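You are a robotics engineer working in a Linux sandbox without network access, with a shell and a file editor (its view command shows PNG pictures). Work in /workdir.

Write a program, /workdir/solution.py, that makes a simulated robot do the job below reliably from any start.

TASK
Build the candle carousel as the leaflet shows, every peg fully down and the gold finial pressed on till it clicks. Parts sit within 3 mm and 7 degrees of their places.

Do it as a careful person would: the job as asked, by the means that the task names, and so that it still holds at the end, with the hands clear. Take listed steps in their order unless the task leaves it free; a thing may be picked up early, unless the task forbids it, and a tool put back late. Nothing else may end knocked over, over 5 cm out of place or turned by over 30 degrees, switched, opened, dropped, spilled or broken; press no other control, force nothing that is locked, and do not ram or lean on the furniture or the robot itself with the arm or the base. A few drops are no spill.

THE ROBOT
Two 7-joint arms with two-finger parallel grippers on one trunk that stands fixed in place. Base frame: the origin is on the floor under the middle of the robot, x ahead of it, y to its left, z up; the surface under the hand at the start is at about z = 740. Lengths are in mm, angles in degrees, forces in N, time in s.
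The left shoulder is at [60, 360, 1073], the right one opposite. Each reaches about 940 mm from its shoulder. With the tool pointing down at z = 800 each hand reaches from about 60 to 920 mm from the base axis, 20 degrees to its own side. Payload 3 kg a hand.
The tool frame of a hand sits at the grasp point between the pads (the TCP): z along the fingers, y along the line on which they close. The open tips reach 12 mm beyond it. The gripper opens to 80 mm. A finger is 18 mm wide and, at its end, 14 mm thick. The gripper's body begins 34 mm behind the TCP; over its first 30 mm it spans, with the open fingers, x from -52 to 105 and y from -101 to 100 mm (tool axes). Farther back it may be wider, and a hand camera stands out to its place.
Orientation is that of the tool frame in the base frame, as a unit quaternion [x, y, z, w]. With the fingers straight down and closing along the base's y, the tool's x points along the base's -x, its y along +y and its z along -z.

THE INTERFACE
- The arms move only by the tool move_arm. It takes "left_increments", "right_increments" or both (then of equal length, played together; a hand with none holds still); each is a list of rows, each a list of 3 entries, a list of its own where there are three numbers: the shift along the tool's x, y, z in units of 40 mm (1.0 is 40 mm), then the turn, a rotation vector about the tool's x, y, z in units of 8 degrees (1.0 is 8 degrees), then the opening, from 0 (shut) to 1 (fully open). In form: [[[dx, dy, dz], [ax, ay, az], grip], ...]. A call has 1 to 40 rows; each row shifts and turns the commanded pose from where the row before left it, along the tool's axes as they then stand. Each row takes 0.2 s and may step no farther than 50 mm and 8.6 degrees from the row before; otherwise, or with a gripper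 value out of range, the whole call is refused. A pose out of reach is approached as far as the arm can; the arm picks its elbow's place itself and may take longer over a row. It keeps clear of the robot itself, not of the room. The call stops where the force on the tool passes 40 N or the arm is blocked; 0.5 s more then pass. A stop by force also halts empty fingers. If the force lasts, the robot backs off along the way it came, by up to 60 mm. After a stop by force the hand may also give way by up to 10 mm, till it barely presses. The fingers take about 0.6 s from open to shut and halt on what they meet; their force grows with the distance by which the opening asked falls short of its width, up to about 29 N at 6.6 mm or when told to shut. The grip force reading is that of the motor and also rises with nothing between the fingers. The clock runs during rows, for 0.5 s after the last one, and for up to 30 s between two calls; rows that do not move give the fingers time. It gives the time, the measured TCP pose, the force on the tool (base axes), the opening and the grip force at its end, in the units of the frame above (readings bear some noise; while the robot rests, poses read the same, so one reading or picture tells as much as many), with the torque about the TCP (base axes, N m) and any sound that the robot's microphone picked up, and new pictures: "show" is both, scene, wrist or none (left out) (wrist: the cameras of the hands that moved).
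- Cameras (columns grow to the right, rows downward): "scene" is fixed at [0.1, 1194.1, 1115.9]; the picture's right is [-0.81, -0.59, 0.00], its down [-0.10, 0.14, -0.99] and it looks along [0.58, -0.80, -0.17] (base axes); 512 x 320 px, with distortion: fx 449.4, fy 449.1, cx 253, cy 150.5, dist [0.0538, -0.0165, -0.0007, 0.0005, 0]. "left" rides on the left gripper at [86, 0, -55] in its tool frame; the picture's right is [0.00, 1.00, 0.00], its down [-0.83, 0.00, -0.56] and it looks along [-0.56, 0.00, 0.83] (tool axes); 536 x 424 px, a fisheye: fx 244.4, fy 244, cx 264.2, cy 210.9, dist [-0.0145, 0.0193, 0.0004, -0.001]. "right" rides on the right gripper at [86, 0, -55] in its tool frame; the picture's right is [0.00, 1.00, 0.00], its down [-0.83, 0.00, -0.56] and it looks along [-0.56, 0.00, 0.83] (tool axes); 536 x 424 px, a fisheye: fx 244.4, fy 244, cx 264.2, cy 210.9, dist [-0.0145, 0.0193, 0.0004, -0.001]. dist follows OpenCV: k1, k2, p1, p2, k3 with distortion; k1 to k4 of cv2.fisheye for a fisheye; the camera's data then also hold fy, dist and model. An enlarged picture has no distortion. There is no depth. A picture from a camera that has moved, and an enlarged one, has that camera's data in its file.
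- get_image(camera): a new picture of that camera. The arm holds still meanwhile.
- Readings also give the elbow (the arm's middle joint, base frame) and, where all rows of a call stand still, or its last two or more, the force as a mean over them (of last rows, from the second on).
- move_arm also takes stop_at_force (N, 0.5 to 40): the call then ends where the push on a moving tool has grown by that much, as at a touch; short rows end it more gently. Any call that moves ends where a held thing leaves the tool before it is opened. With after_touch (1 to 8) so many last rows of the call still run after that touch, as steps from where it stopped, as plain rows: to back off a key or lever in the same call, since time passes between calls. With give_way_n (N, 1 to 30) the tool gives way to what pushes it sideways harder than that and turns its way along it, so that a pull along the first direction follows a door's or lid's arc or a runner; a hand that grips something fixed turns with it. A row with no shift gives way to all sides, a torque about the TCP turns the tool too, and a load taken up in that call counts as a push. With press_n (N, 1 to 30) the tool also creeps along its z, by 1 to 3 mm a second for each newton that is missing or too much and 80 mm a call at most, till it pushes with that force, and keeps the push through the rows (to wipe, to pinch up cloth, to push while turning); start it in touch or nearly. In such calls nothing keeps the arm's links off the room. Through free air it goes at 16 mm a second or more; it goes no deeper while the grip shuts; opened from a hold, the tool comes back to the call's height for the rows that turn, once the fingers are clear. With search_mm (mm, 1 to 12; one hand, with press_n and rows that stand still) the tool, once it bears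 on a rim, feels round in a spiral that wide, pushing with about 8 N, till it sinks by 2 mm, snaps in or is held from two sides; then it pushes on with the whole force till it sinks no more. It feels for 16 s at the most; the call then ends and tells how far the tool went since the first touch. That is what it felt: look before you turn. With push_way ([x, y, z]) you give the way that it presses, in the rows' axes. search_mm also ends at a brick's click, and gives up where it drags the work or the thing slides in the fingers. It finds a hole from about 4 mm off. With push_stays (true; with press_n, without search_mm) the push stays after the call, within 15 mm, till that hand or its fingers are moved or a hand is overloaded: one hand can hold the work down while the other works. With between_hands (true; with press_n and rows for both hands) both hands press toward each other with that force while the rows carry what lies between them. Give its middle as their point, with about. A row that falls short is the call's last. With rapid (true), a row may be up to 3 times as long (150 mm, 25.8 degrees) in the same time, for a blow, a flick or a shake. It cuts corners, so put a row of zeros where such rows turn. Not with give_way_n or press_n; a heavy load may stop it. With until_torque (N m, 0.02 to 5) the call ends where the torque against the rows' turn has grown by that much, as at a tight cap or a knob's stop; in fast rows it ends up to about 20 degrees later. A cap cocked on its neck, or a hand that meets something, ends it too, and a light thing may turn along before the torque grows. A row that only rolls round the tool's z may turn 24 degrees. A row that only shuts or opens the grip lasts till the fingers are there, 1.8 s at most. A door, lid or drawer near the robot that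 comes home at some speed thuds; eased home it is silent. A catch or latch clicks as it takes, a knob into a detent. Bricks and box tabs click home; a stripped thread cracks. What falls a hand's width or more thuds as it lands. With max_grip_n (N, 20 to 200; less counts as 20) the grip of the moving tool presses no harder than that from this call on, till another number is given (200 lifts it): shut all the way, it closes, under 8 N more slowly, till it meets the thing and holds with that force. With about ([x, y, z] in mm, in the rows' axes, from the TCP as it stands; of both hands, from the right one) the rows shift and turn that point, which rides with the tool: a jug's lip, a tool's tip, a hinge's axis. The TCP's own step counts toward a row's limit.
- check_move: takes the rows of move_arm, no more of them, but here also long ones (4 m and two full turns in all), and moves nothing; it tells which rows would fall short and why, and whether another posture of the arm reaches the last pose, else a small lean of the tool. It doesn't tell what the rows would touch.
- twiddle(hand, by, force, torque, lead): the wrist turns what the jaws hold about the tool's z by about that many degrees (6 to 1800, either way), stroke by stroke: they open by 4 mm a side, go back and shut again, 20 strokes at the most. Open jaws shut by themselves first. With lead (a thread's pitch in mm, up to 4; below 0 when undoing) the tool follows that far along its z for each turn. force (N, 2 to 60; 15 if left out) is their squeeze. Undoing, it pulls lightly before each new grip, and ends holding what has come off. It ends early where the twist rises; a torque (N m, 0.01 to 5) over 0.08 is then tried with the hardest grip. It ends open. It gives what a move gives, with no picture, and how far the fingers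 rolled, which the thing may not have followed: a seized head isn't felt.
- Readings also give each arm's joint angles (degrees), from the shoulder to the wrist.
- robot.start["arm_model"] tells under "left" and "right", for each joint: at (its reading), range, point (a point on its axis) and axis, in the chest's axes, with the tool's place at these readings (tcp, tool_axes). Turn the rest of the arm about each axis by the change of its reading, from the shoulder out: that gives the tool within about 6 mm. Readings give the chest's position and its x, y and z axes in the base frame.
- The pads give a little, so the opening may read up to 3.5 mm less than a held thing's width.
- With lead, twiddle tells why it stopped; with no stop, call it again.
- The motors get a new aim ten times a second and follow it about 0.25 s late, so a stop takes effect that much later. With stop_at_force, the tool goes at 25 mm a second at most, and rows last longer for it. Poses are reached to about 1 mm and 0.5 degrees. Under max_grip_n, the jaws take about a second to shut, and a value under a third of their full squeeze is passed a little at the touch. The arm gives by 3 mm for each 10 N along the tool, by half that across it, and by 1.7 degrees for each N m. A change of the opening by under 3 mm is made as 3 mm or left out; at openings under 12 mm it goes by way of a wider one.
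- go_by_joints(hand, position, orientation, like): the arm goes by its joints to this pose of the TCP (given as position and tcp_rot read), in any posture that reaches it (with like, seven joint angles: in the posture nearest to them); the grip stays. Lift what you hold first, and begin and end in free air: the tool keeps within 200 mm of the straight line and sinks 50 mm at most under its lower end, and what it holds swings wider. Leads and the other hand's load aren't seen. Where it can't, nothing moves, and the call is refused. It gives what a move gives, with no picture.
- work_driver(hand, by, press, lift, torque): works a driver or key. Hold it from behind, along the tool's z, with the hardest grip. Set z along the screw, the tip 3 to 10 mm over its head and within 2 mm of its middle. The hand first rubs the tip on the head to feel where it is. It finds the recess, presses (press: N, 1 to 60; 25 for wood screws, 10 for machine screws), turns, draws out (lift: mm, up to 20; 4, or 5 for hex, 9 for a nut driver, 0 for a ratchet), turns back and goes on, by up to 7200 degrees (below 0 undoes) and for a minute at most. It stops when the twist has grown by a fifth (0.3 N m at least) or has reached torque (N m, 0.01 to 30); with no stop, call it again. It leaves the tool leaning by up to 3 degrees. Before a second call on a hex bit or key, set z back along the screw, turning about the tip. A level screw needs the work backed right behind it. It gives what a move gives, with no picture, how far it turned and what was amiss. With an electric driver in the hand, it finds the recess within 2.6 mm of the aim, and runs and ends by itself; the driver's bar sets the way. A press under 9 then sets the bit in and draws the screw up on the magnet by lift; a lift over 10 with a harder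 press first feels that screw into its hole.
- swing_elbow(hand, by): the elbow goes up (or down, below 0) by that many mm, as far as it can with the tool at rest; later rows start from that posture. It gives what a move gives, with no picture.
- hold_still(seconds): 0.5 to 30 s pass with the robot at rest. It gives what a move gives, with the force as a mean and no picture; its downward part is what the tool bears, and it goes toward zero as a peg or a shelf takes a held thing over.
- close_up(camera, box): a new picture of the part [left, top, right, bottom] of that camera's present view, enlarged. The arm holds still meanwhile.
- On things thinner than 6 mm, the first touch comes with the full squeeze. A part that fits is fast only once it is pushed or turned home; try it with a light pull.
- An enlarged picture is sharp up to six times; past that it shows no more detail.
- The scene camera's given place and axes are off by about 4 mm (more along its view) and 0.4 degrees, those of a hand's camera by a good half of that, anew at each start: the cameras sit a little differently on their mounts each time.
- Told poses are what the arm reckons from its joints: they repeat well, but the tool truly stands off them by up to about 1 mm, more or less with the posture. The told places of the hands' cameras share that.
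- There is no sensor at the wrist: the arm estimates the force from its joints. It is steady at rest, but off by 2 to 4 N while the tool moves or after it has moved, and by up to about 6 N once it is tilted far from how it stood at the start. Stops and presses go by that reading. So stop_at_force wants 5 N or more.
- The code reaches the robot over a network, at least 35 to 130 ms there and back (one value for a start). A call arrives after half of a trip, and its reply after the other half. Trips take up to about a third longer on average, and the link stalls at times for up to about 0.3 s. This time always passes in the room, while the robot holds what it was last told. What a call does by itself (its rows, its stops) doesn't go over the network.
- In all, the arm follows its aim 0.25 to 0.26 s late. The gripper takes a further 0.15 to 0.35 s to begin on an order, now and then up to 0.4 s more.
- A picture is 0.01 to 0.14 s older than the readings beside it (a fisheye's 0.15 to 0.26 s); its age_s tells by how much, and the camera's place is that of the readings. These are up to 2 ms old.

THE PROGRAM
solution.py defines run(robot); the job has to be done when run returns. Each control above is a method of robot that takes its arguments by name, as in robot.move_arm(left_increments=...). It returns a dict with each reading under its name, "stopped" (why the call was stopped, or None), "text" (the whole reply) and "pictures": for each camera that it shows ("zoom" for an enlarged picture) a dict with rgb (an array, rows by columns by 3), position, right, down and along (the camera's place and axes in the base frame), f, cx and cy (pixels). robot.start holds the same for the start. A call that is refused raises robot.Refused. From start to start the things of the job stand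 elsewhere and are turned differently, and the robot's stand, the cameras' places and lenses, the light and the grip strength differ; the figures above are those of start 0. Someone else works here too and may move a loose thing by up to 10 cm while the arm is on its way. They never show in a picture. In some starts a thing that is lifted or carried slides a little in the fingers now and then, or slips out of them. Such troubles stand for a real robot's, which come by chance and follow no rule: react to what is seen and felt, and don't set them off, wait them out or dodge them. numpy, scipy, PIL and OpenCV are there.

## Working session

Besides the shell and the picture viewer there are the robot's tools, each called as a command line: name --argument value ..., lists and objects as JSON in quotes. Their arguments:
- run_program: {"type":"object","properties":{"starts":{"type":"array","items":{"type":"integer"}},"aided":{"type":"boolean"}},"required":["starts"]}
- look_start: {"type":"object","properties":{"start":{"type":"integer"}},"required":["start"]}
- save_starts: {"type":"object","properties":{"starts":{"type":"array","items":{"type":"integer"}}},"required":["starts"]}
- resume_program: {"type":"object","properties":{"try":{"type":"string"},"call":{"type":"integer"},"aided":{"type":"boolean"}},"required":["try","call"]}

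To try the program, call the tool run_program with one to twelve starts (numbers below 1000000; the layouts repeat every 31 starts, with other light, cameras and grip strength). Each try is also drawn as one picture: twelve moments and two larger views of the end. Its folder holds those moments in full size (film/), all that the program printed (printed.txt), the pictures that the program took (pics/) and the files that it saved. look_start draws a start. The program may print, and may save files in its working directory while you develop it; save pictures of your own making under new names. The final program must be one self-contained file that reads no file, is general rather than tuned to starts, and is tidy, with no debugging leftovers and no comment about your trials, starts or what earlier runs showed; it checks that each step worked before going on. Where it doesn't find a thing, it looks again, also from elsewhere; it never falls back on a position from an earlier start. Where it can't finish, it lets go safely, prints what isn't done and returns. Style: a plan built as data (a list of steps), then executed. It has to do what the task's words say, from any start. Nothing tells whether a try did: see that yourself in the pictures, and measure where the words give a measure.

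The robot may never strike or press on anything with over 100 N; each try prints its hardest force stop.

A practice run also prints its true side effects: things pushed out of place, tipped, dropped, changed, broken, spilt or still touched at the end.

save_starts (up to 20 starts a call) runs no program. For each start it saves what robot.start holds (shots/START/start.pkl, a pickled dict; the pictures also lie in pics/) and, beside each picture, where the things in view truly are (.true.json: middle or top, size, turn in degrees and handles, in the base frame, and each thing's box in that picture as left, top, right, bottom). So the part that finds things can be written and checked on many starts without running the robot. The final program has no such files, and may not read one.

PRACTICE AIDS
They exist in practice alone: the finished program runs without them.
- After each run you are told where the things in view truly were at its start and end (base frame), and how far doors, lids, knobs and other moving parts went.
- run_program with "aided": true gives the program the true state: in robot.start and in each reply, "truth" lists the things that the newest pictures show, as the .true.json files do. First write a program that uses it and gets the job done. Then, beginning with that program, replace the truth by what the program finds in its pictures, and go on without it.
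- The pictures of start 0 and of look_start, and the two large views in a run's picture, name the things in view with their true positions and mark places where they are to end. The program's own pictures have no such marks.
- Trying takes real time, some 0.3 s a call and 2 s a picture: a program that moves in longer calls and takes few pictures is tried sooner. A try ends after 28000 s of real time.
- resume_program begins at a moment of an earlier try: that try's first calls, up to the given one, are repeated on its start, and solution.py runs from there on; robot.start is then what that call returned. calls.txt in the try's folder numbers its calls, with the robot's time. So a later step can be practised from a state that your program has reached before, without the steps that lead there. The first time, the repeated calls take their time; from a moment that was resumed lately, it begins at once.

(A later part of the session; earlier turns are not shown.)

View /workdir/view/a.png

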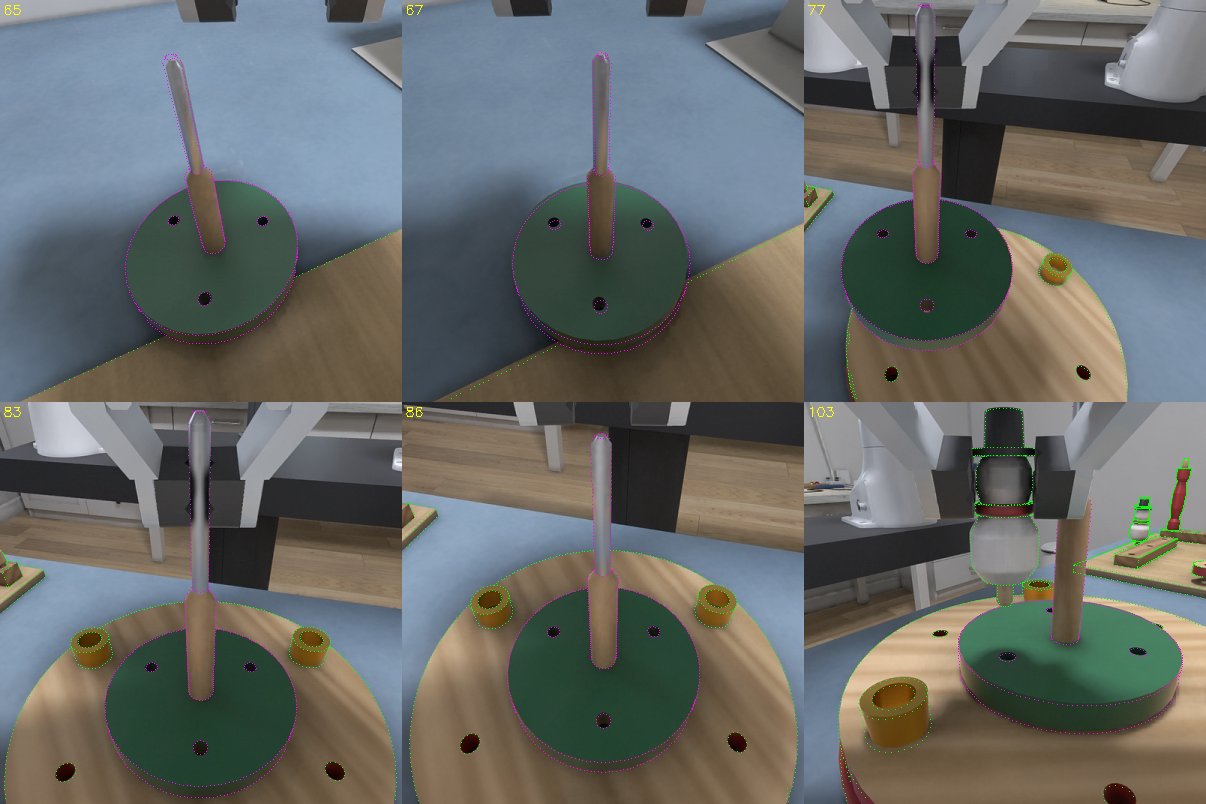

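```bash
cd /workdir && wc -l src/* && cat src/a_geometry* src/b_shapes* src/c_parts*
```

```text
   111 src/a_geometry.py
   164 src/b_shapes.py
    78 src/c_parts.py
   232 src/d_vision.py
    42 src/e_hand.py
   212 src/f_arm.py
    67 src/g_kinds.py
   197 src/h_scene.py
   104 src/i_grips.py
   265 src/j_plan.py
   142 src/k_work.py
   359 src/l_build.py
  1973 total
"""Builds the candle carousel: finds each part with the hand cameras, plans a grasp, sets it in and checks it."""
from copy import copy
from dataclasses import dataclass
from functools import cache, cached_property
from itertools import product as combinations

import cv2
import numpy as np
from numpy.linalg import inv, norm
from scipy.optimize import linear_sum_assignment
from scipy.spatial import ConvexHull, cKDTree
from scipy.spatial.transform import Rotation

# ---------------------------------------------------------------- geometry (stacks of 4 x 4 poses; mm, degrees)

UP = np.array([0.0, 0.0, 1.0])


def pose(rot=np.eye(3), at=(0, 0, 0)):
    T = np.zeros(np.broadcast_shapes(np.shape(rot)[:-2], np.shape(at)[:-1]) + (4, 4))
    T[..., :3, :3], T[..., :3, 3], T[..., 3, 3] = rot, at, 1
    return T


def shift(x=0.0, y=0.0, z=0.0):
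    return pose(at=np.stack(np.broadcast_arrays(x, y, z), -1))


def spin(vector, about=(0, 0, 0)):
    """The turn by a rotation vector about a point."""
    vector, about = np.radians(vector), np.asarray(about, float)
    R = Rotation.from_rotvec(vector.reshape(-1, 3)).as_matrix().reshape(vector.shape + (3,))
    return pose(R, about - (R @ about[..., None])[..., 0])


def turn(axis, degrees):
    return spin(np.multiply.outer(degrees, np.eye(3)['xyz'.index(axis)]))


def raised(T, height):
    return shift(z=height) @ T


def product(*stacks):
    """Every way of chaining one pose from each stack."""
    T = np.eye(4)[None]
    for stack in stacks:
        T = (T[:, None] @ np.reshape(stack, (1, -1, 4, 4))).reshape(-1, 4, 4)
    return T


def carry(T, points):
    points = np.asarray(points, float)
    return points @ np.swapaxes(T[..., :3, :3], -1, -2) + (T[..., :3, 3] if points.ndim == 1 else T[..., None, :3, 3])


def unit(v):
    return v / np.maximum(norm(v, axis=-1, keepdims=True), 1e-9)


def angle(a, b):
    return np.degrees(np.arccos(np.clip(np.sum(unit(a) * unit(b), -1), -1, 1)))


def rotation_of(T):
    vectors = Rotation.from_matrix(T[..., :3, :3].reshape(-1, 3, 3)).as_rotvec()
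    return np.degrees(vectors).reshape(T.shape[:-2] + (3,))


def swing(a, b):
    """The smallest rotation vector that takes direction a to direction b."""
    return unit(np.cross(a, b)) * angle(a, b)[..., None]


def apart(A, B):
    """The distance and the angle between poses."""
    between = inv(A) @ B
    return norm(between[..., :3, 3], axis=-1), norm(rotation_of(between), axis=-1)


def heading(T):
    return np.degrees(np.arctan2(T[..., 1, 0], T[..., 0, 0]))


def wrap(degrees, period=360):
    return (degrees + period / 2) % period - period / 2


def ring(radius, count, start=0.0):
    a = np.radians(start) + np.arange(count) * 2 * np.pi / count
    return radius * np.stack([np.cos(a), np.sin(a)], 1)


def round_about(count, start=0.0):
    return turn('z', start + np.arange(count) * 360 / count)


def corners(x, y, z):
    return np.array([(a, b, c) for a in x for b in y for c in z], float)


def round_of(points, radius):
    """The corners of a cube round each point."""
    return (np.reshape(points, (-1, 1, 3)) + corners(*[(-radius, radius)] * 3)).reshape(-1, 3)


def prism(outline, z0, z1):
    return np.array([(x, y, z) for z in (z0, z1) for x, y in outline], float)


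SAME, DOWN = pose(), turn('y', 180)


# ---------------------------------------------------------------- models of the parts

WOOD, RED, GREEN, GOLD, WHITE, BLACK, STEEL, BLUE = range(8)
FACES = 18
NOTHING = np.zeros((0, FACES, 4))


def planes_of(points):
    """The faces of a convex solid as FACES rows of [normal, offset], negative inside."""
    planes = ConvexHull(points).equations
    planes = planes[np.unique(planes.round(4) + 0.0, axis=0, return_index=True)[1]]
    return planes[np.arange(FACES) % len(planes)]


def place_planes(T, solids):
    return solids @ inv(T)


def depths(solids, points):
    """For each solid, about how far each point is outside it; negative inside."""
    return (solids[..., :3] @ points.T + solids[..., 3:]).max(1)


def hidden(points, eye, solids):
    """Which of the points some solid hides from the eye."""
    if not len(points) or not len(solids):
        return np.zeros(len(points), bool)
    at_eye = (solids[..., :3] @ eye + solids[..., 3] + 0.12).astype(np.float32)[..., None]
    rate = solids[..., :3].astype(np.float32) @ (points - eye).T.astype(np.float32)
    rate[np.abs(rate) < 1e-6] = 1e-6
    t = -at_eye / rate
    enter = np.where(rate < 0, t, 0).max(1)
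    leave = np.where(rate > 0, t, 1).min(1)
    return (enter < leave).any(0)


class Shape:
    """A thing as convex solids, with points along its edges, its round sides and over its skin."""

    def __init__(self, step=1.5):
        self.step = step
        self.solids = NOTHING
        self.edges = np.zeros((0, 13))    # point, tangent, two face normals, shows from any side
        self.sides = np.zeros((0, 5))     # axis x and y, height, radius, slope
        self.skin = np.zeros((0, 7))      # point, normal, ink

    def add(self, name, *columns):
        count = len(columns[0])
        columns = [np.broadcast_to(c, (count, np.shape(c)[-1] if np.ndim(c) else 1)) for c in columns]
        setattr(self, name, np.vstack([getattr(self, name), np.hstack(columns)]))

    def spaced(self, length, step):
        count = max(1, round(length / step))
        return ((np.arange(count) + 0.5) / count)[:, None]

    def circle(self, at, r, z, n1, n2, shows):
        way = ring(1, max(14, round(2 * np.pi * r / self.step)))
        zero = np.zeros((len(way), 1))
        normals = [np.hstack([way * n[0], zero + n[1]]) for n in (n1, n2)]
        self.add('edges', np.hstack([at + way * r, zero + z]), np.hstack([way[:, ::-1] * (-1, 1), zero]),
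                 *normals, shows)

    def lathe(self, profile, at=(0, 0)):
        """A turned body from rows of (radius, height, ink of the stretch above), bottom first."""
        rows = [(0, *profile[0][1:])] + list(profile) + [(0, *profile[-1][1:])]
        last = None
        for (r0, z0, ink), (r1, z1, _) in zip(rows, rows[1:]):
            n = unit(np.array([z1 - z0, r0 - r1], float))
            if last:
                self.circle(at, r0, z0, last[0], n, float(last[1] != ink or last[0] @ n < 0.6))
            last = n, ink
            for t in self.spaced(np.hypot(r1 - r0, z1 - z0), 2 * self.step)[:, 0]:
                r, z = r0 + t * (r1 - r0), z0 + t * (z1 - z0)
                way = ring(1, max(6, round(np.pi * r / self.step)))
                zero = np.zeros((len(way), 1))
                self.add('skin', np.hstack([at + way * r, zero + z]), np.hstack([way * n[0], zero + n[1]]), ink)
            if z1 > z0:
                t = self.spaced(z1 - z0, self.step)
                self.add('sides', t * 0 + at, z0 + t * (z1 - z0), r0 + t * (r1 - r0), (r0 - r1) / (z1 - z0))
                points = np.vstack([prism(at + ring(r, 16), z, z)[:16] for r, z in ((r0, z0), (r1, z1))])
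                self.solids = np.concatenate([self.solids, [planes_of(points)]])
        return self

    def bore(self, at, r, z, up=1):
        """The mouth of a round hole in a face."""
        self.circle(at, r, z, (0, up), (0, up), 1.0)
        self.skin = self.skin[norm(self.skin[:, :3] - (*at, z), axis=1) > r + 0.5]
        return self

    def wire(self, a, b):
        a, b = np.array(a, float), np.array(b, float)
        self.add('edges', a + self.spaced(norm(b - a), self.step) * (b - a), unit(b - a), -UP, (1, 0, 0), 1.0)

    def slot(self, outline):
        """The mouth of a many-sided hole in a top face."""
        for a, b in zip(outline, np.roll(outline, 1, 0)):
            self.add('edges', a + self.spaced(norm(b - a), self.step) * (b - a), unit(b - a), UP, UP, 1.0)
        self.skin = self.skin[norm(self.skin[:, :3] - outline.mean(0), axis=1) > 5]

    def block(self, points, ink, flank=None):
        """A convex body; flank is the ink of its upright faces."""
        hull = ConvexHull(points)
        normals = hull.equations[:, :3]
        for i, face in enumerate(hull.simplices):
            for k, j in enumerate(hull.neighbors[i]):
                a, b = points[np.delete(face, k)]
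                bend = normals[i] @ normals[j]
                if i < j and bend < 0.9999:
                    t = self.spaced(norm(b - a), self.step)
                    self.add('edges', a + t * (b - a), unit(b - a), normals[i], normals[j], float(bend < 0.6))
        planes = planes_of(points)
        for plane in np.unique(planes, axis=0):
            n, on = plane[:3], points[np.abs(points @ plane[:3] + plane[3]) < 1e-3]
            u = unit(on[norm(on - on[0], axis=1).argsort()[1]] - on[0])
            axes = np.array([u, np.cross(n, u)])
            flat = (on - on[0]) @ axes.T
            a, b = [lo + self.spaced(hi - lo, 2 * self.step) * (hi - lo) for lo, hi in zip(flat.min(0), flat.max(0))]
            grid = on[0] + (a[:, None] * axes[0] + b[None] * axes[1]).reshape(-1, 3)
            grid = grid[(grid @ planes[:, :3].T + planes[:, 3]).max(1) < 1e-3]
            self.add('skin', grid, n, ink if flank is None or abs(n[2]) > 0.5 else flank)
        self.solids = np.concatenate([self.solids, [planes]])
        return self

    def box(self, x, y, half_x, half_y, z0, z1, ink):
        return self.block(corners((x - half_x, x + half_x), (y - half_y, y + half_y), (z0, z1)), ink)

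    def include(self, other, T):
        """Adds another shape, upright at T."""
        R, edges, skin = T[:3, :3].T, other.edges, other.skin
        self.add('edges', carry(T, edges[:, :3]), *[edges[:, k:k + 3] @ R for k in (3, 6, 9)], edges[:, 12:])
        self.add('skin', carry(T, skin[:, :3]), skin[:, 3:6] @ R, skin[:, 6:])
        self.add('sides', carry(T, other.sides[:, :3]), other.sides[:, 3:])
        self.solids = np.concatenate([self.solids, place_planes(T, other.solids)])

    @cached_property
    def middle(self):
        return self.skin[:, :3].mean(0)

    def inside(self, points):
        return (depths(self.solids, points) < -0.01).any(0)

    def joined(self):
        """Drops the edges and the skin that lie in the joints between blocks."""
        point, step = self.edges[:, :3], 0.2 * (self.edges[:, 6:9] - self.edges[:, 9:12])
        self.edges = self.edges[~(self.inside(point + step) | self.inside(point - step))]
        self.skin = self.skin[~self.inside(self.skin[:, :3] + 0.2 * self.skin[:, 3:6])]
        return self

    def outline(self, eye):
        """Points and tangents of the edges that show from the eye (own axes)."""
        e = self.edges
        sight = unit(eye - e[:, :3])
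        a, b = np.sum(sight * e[:, 6:9], 1), np.sum(sight * e[:, 9:12], 1)
        rows = [e[((a * b < 0) | (e[:, 12] > 0)) & (np.maximum(a, b) > 0.05), :6]]
        x, y, z, r, slope = self.sides.T
        reach = (r - slope * (eye[2] - z)) / np.maximum(np.hypot(eye[0] - x, eye[1] - y), 1e-6)
        for side in (-1, 1):
            a = np.arctan2(eye[1] - y, eye[0] - x) + side * np.arccos(np.clip(reach, -1, 1))
            c, s = np.cos(a), np.sin(a)
            row = np.stack([x + r * c, y + r * s, z, -slope * c, -slope * s, z * 0 + 1], 1)
            rows.append(row[np.abs(reach) < 0.95])
        return np.vstack(rows)


def plinth_shape():
    shape = Shape(2).lathe([(94.3, 0, RED), (94.3, 3, RED), (92, 6, RED), (92, 20, WOOD)]).bore((0, 0), 3.1, 20)
    for hole, cup in zip(ring(68, 3), ring(74, 3, 60)):
        shape.bore(hole, 4.1, 20).lathe([(10.5, 20, GOLD), (10.5, 33, GOLD)], cup).bore(cup, 6.55, 33)
    return shape


def turntable_shape():
    shape = Shape(1.5).lathe([(2, 0, STEEL), (3, 2, STEEL), (3, 12, GOLD), (8, 12, GOLD), (8, 14, GREEN),
                              (46, 14, GREEN), (46, 25, GREEN), (6, 25, WOOD), (6, 80.5, WOOD), (3, 85.5, STEEL),
                              (3, 138, STEEL), (1.8, 140, STEEL)])
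    for hole in ring(30, 3, 60):
        shape.bore(hole, 3.1, 25).bore(hole, 3.1, 14, -1)
    return shape


def snowman_shape():
    return Shape(1).lathe([(2, 0, WOOD), (3, 2, WOOD), (3, 10, WHITE), (8, 10, WHITE), (11.4, 15, WHITE),
                           (11.4, 25.2, WHITE), (7.9, 31.7, RED), (9.4, 31.7, RED), (9.4, 35.1, RED),
                           (7.8, 35.1, WHITE), (8.7, 39, WHITE), (8.5, 45, WHITE), (6.6, 48.4, BLACK),
                           (9.7, 48.4, BLACK), (9.7, 50.3, BLACK), (6, 50.3, BLACK), (5.2, 60, BLACK)])


def pillar_shape():
    return Shape(1.2).lathe([(2.2, 0, WOOD), (4, 3, WOOD), (4, 12, RED), (8.4, 12, RED), (8.4, 24, RED), (5.8, 28, RED),
                             (8.4, 41.5, RED), (8.4, 62.5, RED), (5.8, 76, RED), (8.4, 80, RED), (8.4, 92, RED),
                             (4, 92, WOOD), (4, 101, WOOD), (2.2, 104, WOOD)])


def candle_shape():
    return Shape(1).lathe([(5.1, 0, WHITE), (6.3, 2, WHITE), (6.3, 52.7, WHITE), (2.3, 58.2, WHITE)])


def canopy_shape():
    shape = Shape(1.5)
    arm = np.vstack([ring(12.5, 16, -90)[:9] + (68, 0), [(7.217, 12.5), (-0.01, 0), (7.217, -12.5)]])
    for T in round_about(3):
        shape.block(carry(T, prism(arm, 0, 8)), WOOD, RED)
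    shape.joined()
    for hole, r in [((0, 0), 3.55)] + [(hole, 4.45) for hole in ring(68, 3)]:
        shape.bore(hole, r, 8).bore(hole, r, 0, -1)
    return shape


def hub_shape():
    shape = Shape(1).lathe([(28, 0, RED), (28, 24, RED), (3, 24, WOOD), (3, 31, WOOD), (2, 33, WOOD)])
    for T in round_about(6):
        shape.slot(carry(T, [(13.9, -2.6, 24), (24.1, -2.6, 24), (24.1, 2.6, 24), (13.9, 2.6, 24)]))
    return shape.bore((0, 0), 3.1, 0, -1)


def finial_shape():
    return Shape(1).lathe([(7.7, 0, GOLD), (7.7, 10.6, GOLD), (4.7, 14.9, GOLD), (10, 20.7, GOLD), (9.9, 29.7, GOLD),
                           (0.4, 42.2, GOLD)]).bore((0, 0), 3, 0, -1)


def vane_shape():
    blade = [(x, side * y) for x, y in ((33, 5.8), (98.5, 18.5), (105, 10.1)) for side in (1, -1)]
    shape = Shape(1.2).box(17.75, 0, 22.75, 4.45, 0, 10, WOOD).box(0, 0, 5, 2.45, -12, 0.01, WOOD)
    return shape.block(carry(shift(z=4.7) @ turn('x', 30), prism(blade, -1.1, 1.1)), WOOD).joined()


def left_tray_shape():
    shape = Shape(2).box(0, 0, 149.7, 129.7, 0, 8, WOOD).box(-60, 90, 68, 13, 8, 21, WOOD)
    return shape.box(-105, -35, 13, 68, 8, 19.5, WOOD).box(85, 66, 23, 23, 8, 21, WOOD)


def right_tray_shape():
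    shape = Shape(2).box(0, 0, 149.7, 129.7, 0, 8, WOOD).box(-65, -60, 63, 13, 8, 22, WOOD)
    for x in range(-125, 126, 50):
        shape.box(x, 110, 9, 10.5, 8, 22, WOOD).box(x, 73, 4, 2.3, 8, 21, WOOD)
    return shape


def leaflet_shape():
    return Shape(2).block(carry(shift(z=4.5) @ turn('y', 28.5), corners((0, 4), (-210, 210), (0, 298))), WHITE)
```

```bash
cd /workdir && cat src/d_vision* src/e_hand*
```

```text
# ---------------------------------------------------------------- pictures

MOUNT = shift(85.7, 0, -55) @ turn('y', -34.15) @ turn('z', 90)
OPPONENT = np.array([[1 / 3, 1 / 3, 1 / 3], [1.5, -1.5, 0], [0, -1.5, 1.5]], np.float32)


WAYS = 8
# For each ink the range of log brightness over its surroundings, of log red / green and of log blue / green.
INKS = {WOOD: ((-2, 2), (0.02, 0.36), (-0.45, -0.14)), RED: ((-3, 2), (0.42, 3), (-0.35, 0.3)),
        GREEN: ((-3, 2), (-3, -0.15), (-0.6, -0.12)), GOLD: ((-3, 2), (0.08, 0.7), (-3, -0.55)),
        WHITE: ((-0.2, 3), (-0.03, 0.15), (-0.12, 0.06)), BLACK: ((-4, 0), (-0.05, 0.1), (-0.06, 0.11)),
        STEEL: ((-3, 3), (-0.15, 0.2), (-0.2, 0.15)), BLUE: ((-1, 1), (-0.26, -0.1), (0.1, 0.24))}


def sample(image, uv):
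    uv = np.ascontiguousarray(uv, np.float32)
    flat = uv.reshape(-1, uv.shape[-2], 2)
    out = cv2.remap(image, flat, None, cv2.INTER_LINEAR, borderMode=cv2.BORDER_REPLICATE)
    return out.reshape(uv.shape[:-1] + image.shape[2:])


def camera_pose(picture):
    axes = np.column_stack([picture['right'], picture['down'], picture['along']])
    return pose(Rotation.from_matrix(axes).as_matrix(), picture['position'])


class View:
    """A picture with its camera's pose and the solids of the hand that took it."""

    def __init__(self, picture, T, hand=NOTHING, tool=None):
        self.picture, self.T, self.hand, self.tool = picture, T, hand, tool
        self.eye, self.f = T[:3, 3], picture['f']
        self.size = np.array(picture['rgb'].shape[1::-1])
        self.rgb = picture['rgb'].astype(np.float32)
        self.blurred = {}

    def within(self, frame):
        """The same view, told in the axes of another frame."""
        view = copy(self)
        view.T, view.hand = inv(frame) @ self.T, place_planes(inv(frame), self.hand)
        view.eye = view.T[:3, 3]
        return view

    def project(self, points):
        p = (np.asarray(points, float) - self.eye) @ self.T[:3, :3]
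        pic = self.picture
        if pic.get('model') == 'fisheye':
            r = np.hypot(p[..., 0], p[..., 1]) + 1e-9
            t = np.arctan2(r, p[..., 2])
            scale = t * (1 + sum(k * t ** (2 * i + 2) for i, k in enumerate(pic['dist']))) / r
        else:
            scale = 1 / np.maximum(p[..., 2], 1e-3)
        return p[..., :2] * scale[..., None] * (pic['f'], pic.get('fy', pic['f'])) + (pic['cx'], pic['cy'])

    def holds(self, uv, margin=3):
        return ((uv > margin) & (uv < self.size - 1 - margin)).all(-1)

    def scale(self, point):
        """Pixels to the millimetre at a point."""
        return self.f / max((point - self.eye) @ self.T[:3, 2], 0.5 * norm(point - self.eye))

    def level(self, blur):
        blur = round(2 * np.log2(max(blur, 0.7))) / 2
        if blur not in self.blurred:
            self.blurred[blur] = cv2.GaussianBlur(cv2.transform(self.rgb, OPPONENT), (0, 0), 2 ** blur)
        return self.blurred[blur]

    @cached_property
    def colour(self):
        r, g, b = cv2.split(np.log(cv2.GaussianBlur(self.rgb, (0, 0), 1) + 10))
        light = (r + g + b) / 3
        return light - cv2.blur(light, (161, 161)), r - g, b - g

    @cached_property
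    def paint(self):
        """For each ink, how well each pixel matches it."""
        def match(ranges):
            off = [(c - np.clip(c, *r)) / s for c, r, s in zip(self.colour, ranges, (0.25, 0.05, 0.05))]
            return np.exp(-0.5 * sum(o * o for o in off))
        return np.stack([match(INKS[ink]) for ink in sorted(INKS)])

    @cached_property
    def gaps(self):
        """For each direction, how far each pixel is from an edge that runs that way."""
        image = self.level(1)
        slopes = np.stack([cv2.Sobel(image, -1, *d) * np.float32([1, 0.5, 0.5]) for d in ((1, 0), (0, 1))])
        grain = cv2.medianBlur(np.uint8(np.minimum(5 * norm(slopes, axis=0).max(2), 255)), 41) / 5
        dx, dy = 100 * slopes / np.maximum(0.08 * (image[..., 0] + 20), 2.2 * grain)[..., None]
        edge = cv2.Canny(dx.astype(np.int16), dy.astype(np.int16), 100, 180, L2gradient=True) > 0
        way = np.arctan2(2 * (dx * dy).sum(2), (dx * dx - dy * dy).sum(2)) / (2 * np.pi) * WAYS
        masks = [np.uint8(~edge | (np.abs(wrap(way - k, WAYS)) > 0.9)) for k in range(WAYS)]
        return np.stack([cv2.distanceTransform(mask, cv2.DIST_L2, 3) for mask in masks])

    def look_up(self, maps, layers, points):
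        u, v = np.moveaxis(np.clip(self.project(points) + 0.5, 0, self.size - 1).astype(int), -1, 0)
        return maps[layers, v, u]

    def visible(self, points, solids):
        keep = self.holds(self.project(points))
        keep[keep] = ~hidden(points[keep], self.eye, np.concatenate([solids, self.hand]))
        return keep


def mosaic(wide, tiles, centre, half, pitch):
    """A picture straight down from the wide view's place, pieced together from it and its enlarged tiles."""
    count, f = int(2 * half / pitch), (wide.eye[2] - centre[2]) / pitch
    cx, cy = (wide.eye[:2] - centre[:2]) * (1, -1) / pitch + count / 2
    u, v = np.meshgrid(np.arange(count), np.arange(count))
    points = np.stack([wide.eye[0] + (u - cx) * pitch, wide.eye[1] - (v - cy) * pitch, u * 0 + centre[2]], -1)
    coarse = sample(wide.rgb, wide.project(points))
    rgb, total = coarse * 1e-3, np.full((count, count, 1), 1e-3)
    for tile in tiles:
        uv = tile.project(points)
        weight = np.clip(np.minimum(uv - 2, tile.size - 3 - uv).min(-1, keepdims=True) / 30, 0, 1)
        patch = sample(tile.rgb, uv) * weight
        rgb, total = rgb + patch * (coarse * weight).sum((0, 1)) / (patch.sum((0, 1)) + 1), total + weight
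    return View({'rgb': rgb / total, 'f': f, 'cx': cx, 'cy': cy}, pose(at=wide.eye) @ turn('x', 180), wide.hand)


def trace(view, rows, reach):
    """Looks across each model edge for the picture's edge: its place, normal, offset and strength."""
    uv = view.project(rows[:, :3])
    along = unit(view.project(rows[:, :3] + 0.1 * rows[:, 3:6]) - uv)
    across = along[:, ::-1] * (-1, 1)
    step = max(0.7, reach / 5)
    s = np.arange(-12, 13) * step
    grid = uv[:, None] + s[None, :, None] * across[:, None]
    image = view.level(0.7 * step)
    lines = [sample(image, grid + k * 1.5 * step * along[:, None]) for k in (-1, 0, 1)]
    mean = sum(lines) / 3
    change = norm(mean[:, 2:] - mean[:, :-2], axis=2)
    slant = norm(lines[2] - lines[0], axis=2)[:, 1:-1] / 1.5
    left, mid, right = change[:, :-2], change[:, 1:-1], change[:, 2:]
    clean = np.maximum(mid - slant[:, 1:-1], 0) * (mid >= left) * (mid > right) / (mean[:, 2:-2, 0] + 20)
    strength = clean ** 2 / (clean ** 2 + 0.06 ** 2)
    offset = s[2:-2] + step * 0.5 * (left - right) / np.minimum(left - 2 * mid + right, -1e-6) * (clean > 0)
    best = (strength * np.exp(-0.5 * (offset / reach) ** 2)).argmax(1)
    pick = np.arange(len(uv)), best
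    return uv + offset[pick][:, None] * across, across, offset[pick], strength[pick]


def placed(rows, T, count):
    """At most so many of the rows of point, directions and ink, moved by T."""
    rows = rows[np.linspace(0, len(rows) - 1, min(count, len(rows))).astype(int)]
    return np.hstack([carry(T, rows[:, :3]), rows[:, 3:6] @ T[:3, :3].T, rows[:, -1:]])


def edges_in(view, shape, T, solids, count=900):
    """The model's edge points that the view can see."""
    rows = placed(shape.outline(carry(inv(T), view.eye)), T, count)
    return rows[view.visible(rows[:, :3], np.concatenate([place_planes(T, shape.solids), solids]))]


def rate(shape, poses, views, reach, solids=NOTHING, count=100):
    """How well the pictures bear out each of some poses that lie near the first one, from 0 to 1."""
    T, moves = poses[0], poses @ inv(poses[0])
    edge, paint, edge_count, paint_count = np.zeros(len(poses)), np.zeros(len(poses)), 0, 0
    for view in views:
        rows = edges_in(view, shape, T, solids, count)
        if len(rows) < 3:
            continue
        along = view.project(rows[:, :3] + 0.1 * rows[:, 3:6]) - view.project(rows[:, :3])
        ways = np.round(np.arctan2(along[:, 0], -along[:, 1]) / np.pi * WAYS).astype(int) % WAYS
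        gaps = view.look_up(view.gaps, ways, carry(moves, rows[:, :3])) / max(reach * view.scale(rows[0, :3]), 1)
        edge, edge_count = edge + (1 / (1 + gaps * gaps)).sum(1), edge_count + len(rows)
        facing = np.sum(shape.skin[:, 3:6] * unit(carry(inv(T), view.eye) - shape.skin[:, :3]), 1) > 0.3
        rows = placed(shape.skin[facing], T, count // 2)
        rows = rows[view.visible(rows[:, :3], np.concatenate([place_planes(T, shape.solids), solids]))]
        paint = paint + view.look_up(view.paint, rows[:, 6].astype(int), carry(moves, rows[:, :3])).sum(1)
        paint_count += len(rows)
    return edge / (edge_count + 0.1 * count) * (0.2 + 0.8 * paint / (paint_count + 1))


def polish(shape, T, views, spreads, slack, solids=NOTHING):
    """A random search round T in ever smaller spreads (mm); slack caps its steps (mm, degrees)."""
    random = np.random.default_rng(0)
    for spread in spreads:
        arms = carry(T, shape.skin[::5, :3]) - carry(T, shape.middle)
        inertia, axes = np.linalg.eigh(np.eye(3) * np.sum(arms * arms) - arms.T @ arms)
        steps = random.normal(size=(300, 6)) * spread * (np.arange(300) > 0)[:, None]
        steps[:, 3:] = steps[:, 3:] * np.minimum(np.degrees(np.sqrt(len(arms) / inertia)), 5) @ axes.T
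        steps *= np.minimum(1, np.array(slack) / steps.std(0))

        def moved(step):
            return pose(at=step[..., :3]) @ spin(step[..., 3:], carry(T, shape.middle)) @ T
        score = rate(shape, moved(steps), views, 0.6 * spread, solids, 160)
        T = moved(steps[np.argsort(-score)[:5]].mean(0))
    return T


def fit(shape, T, views, reaches, slack, solids=NOTHING, expected=None, middle=None):
    """The pose near T at which the model's edges lie on the pictures' edges.

    slack (mm, degrees) is how far it is likely to be from the expected pose, turning about its middle.
    """
    start, middle = T if expected is None else expected, shape.middle if middle is None else middle
    prior = np.diag(1 / np.array(slack, float) ** 2)
    for reach in reaches:
        matches = []
        for view in views:
            rows = edges_in(view, shape, T, solids)
            if len(rows) > 5:
                scale = view.scale(carry(T, middle))
                spot, across, _, strength = trace(view, rows, max(reach * scale, 1.0))
                matches.append((view, carry(inv(T), rows[:, :3]), spot, across, strength, max(reach * scale / 2, 0.6)))
        for _ in range(3):
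            pivot = carry(T, middle)
            H = prior.copy()
            pull = prior @ np.concatenate([carry(start, middle) - pivot, rotation_of(start @ inv(T))])
            for view, points, spot, across, strength, spread in matches:
                P = carry(T, points)
                uv = view.project(P)
                slope = np.sum((view.project(P + 0.01 * np.eye(3)[:, None]) - uv) * across, 2).T / 0.01
                J = np.hstack([slope, np.radians(np.cross(P - pivot, slope))])
                miss = np.sum((spot - uv) * across, 1)
                weight = strength / (1 + (miss / spread) ** 2) ** 2 / (2 * spread) ** 2
                H += J.T @ (J * weight[:, None])
                pull += J.T @ (miss * weight)
            step = np.linalg.solve(H, pull)
            T = shift(*step[:3]) @ spin(step[3:], pivot) @ T
    return T


def locate(shape, T, views, solids, slack, wide, middle=None):
    """The score and the pose of a thing that should be within slack of T, but may have shifted by the wide slack."""
    found = []
    for start, bonus in ((T, 0.06), (polish(shape, T, views, (4, 3, 2, 1.4, 1, 0.7), wide, solids), 0)):
        P = fit(shape, start, views, (1.5, 1, 0.6, 0.4, 0.3)[not bonus:], slack, solids, middle=middle)
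        found.append((rate(shape, P[None], views, 0.4, solids, 300)[0], bonus, P))
    return max(found, key=lambda row: row[0] + row[1])[::2]


# ---------------------------------------------------------------- the hand

CAMERA = Shape(4).block(np.vstack([corners((25,), (-14, 14), (-105, -80)), corners((80, 108), (-15, 15), (-80, -45))]), BLACK)


def pads_shape(width):
    """The finger pads, with those edges that the hand's own camera sees sharply."""
    shape = Shape(0.5)
    for side in (-1, 1):
        shape.box(0, side * (width / 2 + 4.5), 8.5, 3.5, -4.6, 9.1, BLACK)
    shape.edges = shape.edges[:0]
    for ends in (((-9, 1, -5.1), (-9, 8, -5.1)), ((9, 1, 9.65), (9, 8.5, 9.65)),
                 ((9, 9.28, -4.6), (9, 9.28, 9.1)), ((-8.5, 8.24, -5.1), (8, 8.24, -5.1))):
        for side in (-1, 1):
            shape.wire(*[(x, side * (width / 2 + y), z) for x, y, z in ends])
    return shape


@cache
def hand_shape(width):
    """The hand and wrist in the tool frame, with the fingers (the first four solids) that far apart."""
    shape, w = Shape(3), width / 2
    for side in (-1, 1):
        shape.block(corners((-9, 9), (side * w, side * (w + 14.5)), (-7, 12)), BLACK)
        shape.block(np.vstack([corners((-9, 9), (side * (w + 8), side * (w + 15)), (-3,)),
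                               corners((-10.5, 10.5), (side * (w + 14), side * (w + 26)), (-20, -35))]), WHITE)
    shape.step = 5
    shape.block(np.vstack([corners((-20, 20), (-101, 101), (-34,)), corners((-28, 28), (-101, 101), (-105,))]), WHITE)
    shape.box(-40, 0, 12, 17, -82, -41, BLACK).box(0, 0, 30, 88, -145, -105, WHITE)
    shape.block(prism(ring(57, 12), -270, -105), WHITE)
    return shape


@cache
def hand_points(width):
    """Points all over the hand and its camera."""
    points = np.vstack([rows[:, :3] for shape in (hand_shape(width), CAMERA) for rows in (shape.edges, shape.skin)])
    tips = corners((-9, 0, 9), [side * (width / 2 + y) for side in (-1, 1) for y in (0, 7, 14.5)], (12,))
    grain = np.where(points[:, 2:] > -30, 3, np.where(points[:, 2:] > -110, 7, 20))
    return np.vstack([tips, points[np.unique(np.hstack([points // grain, grain]), axis=0, return_index=True)[1]]])
```

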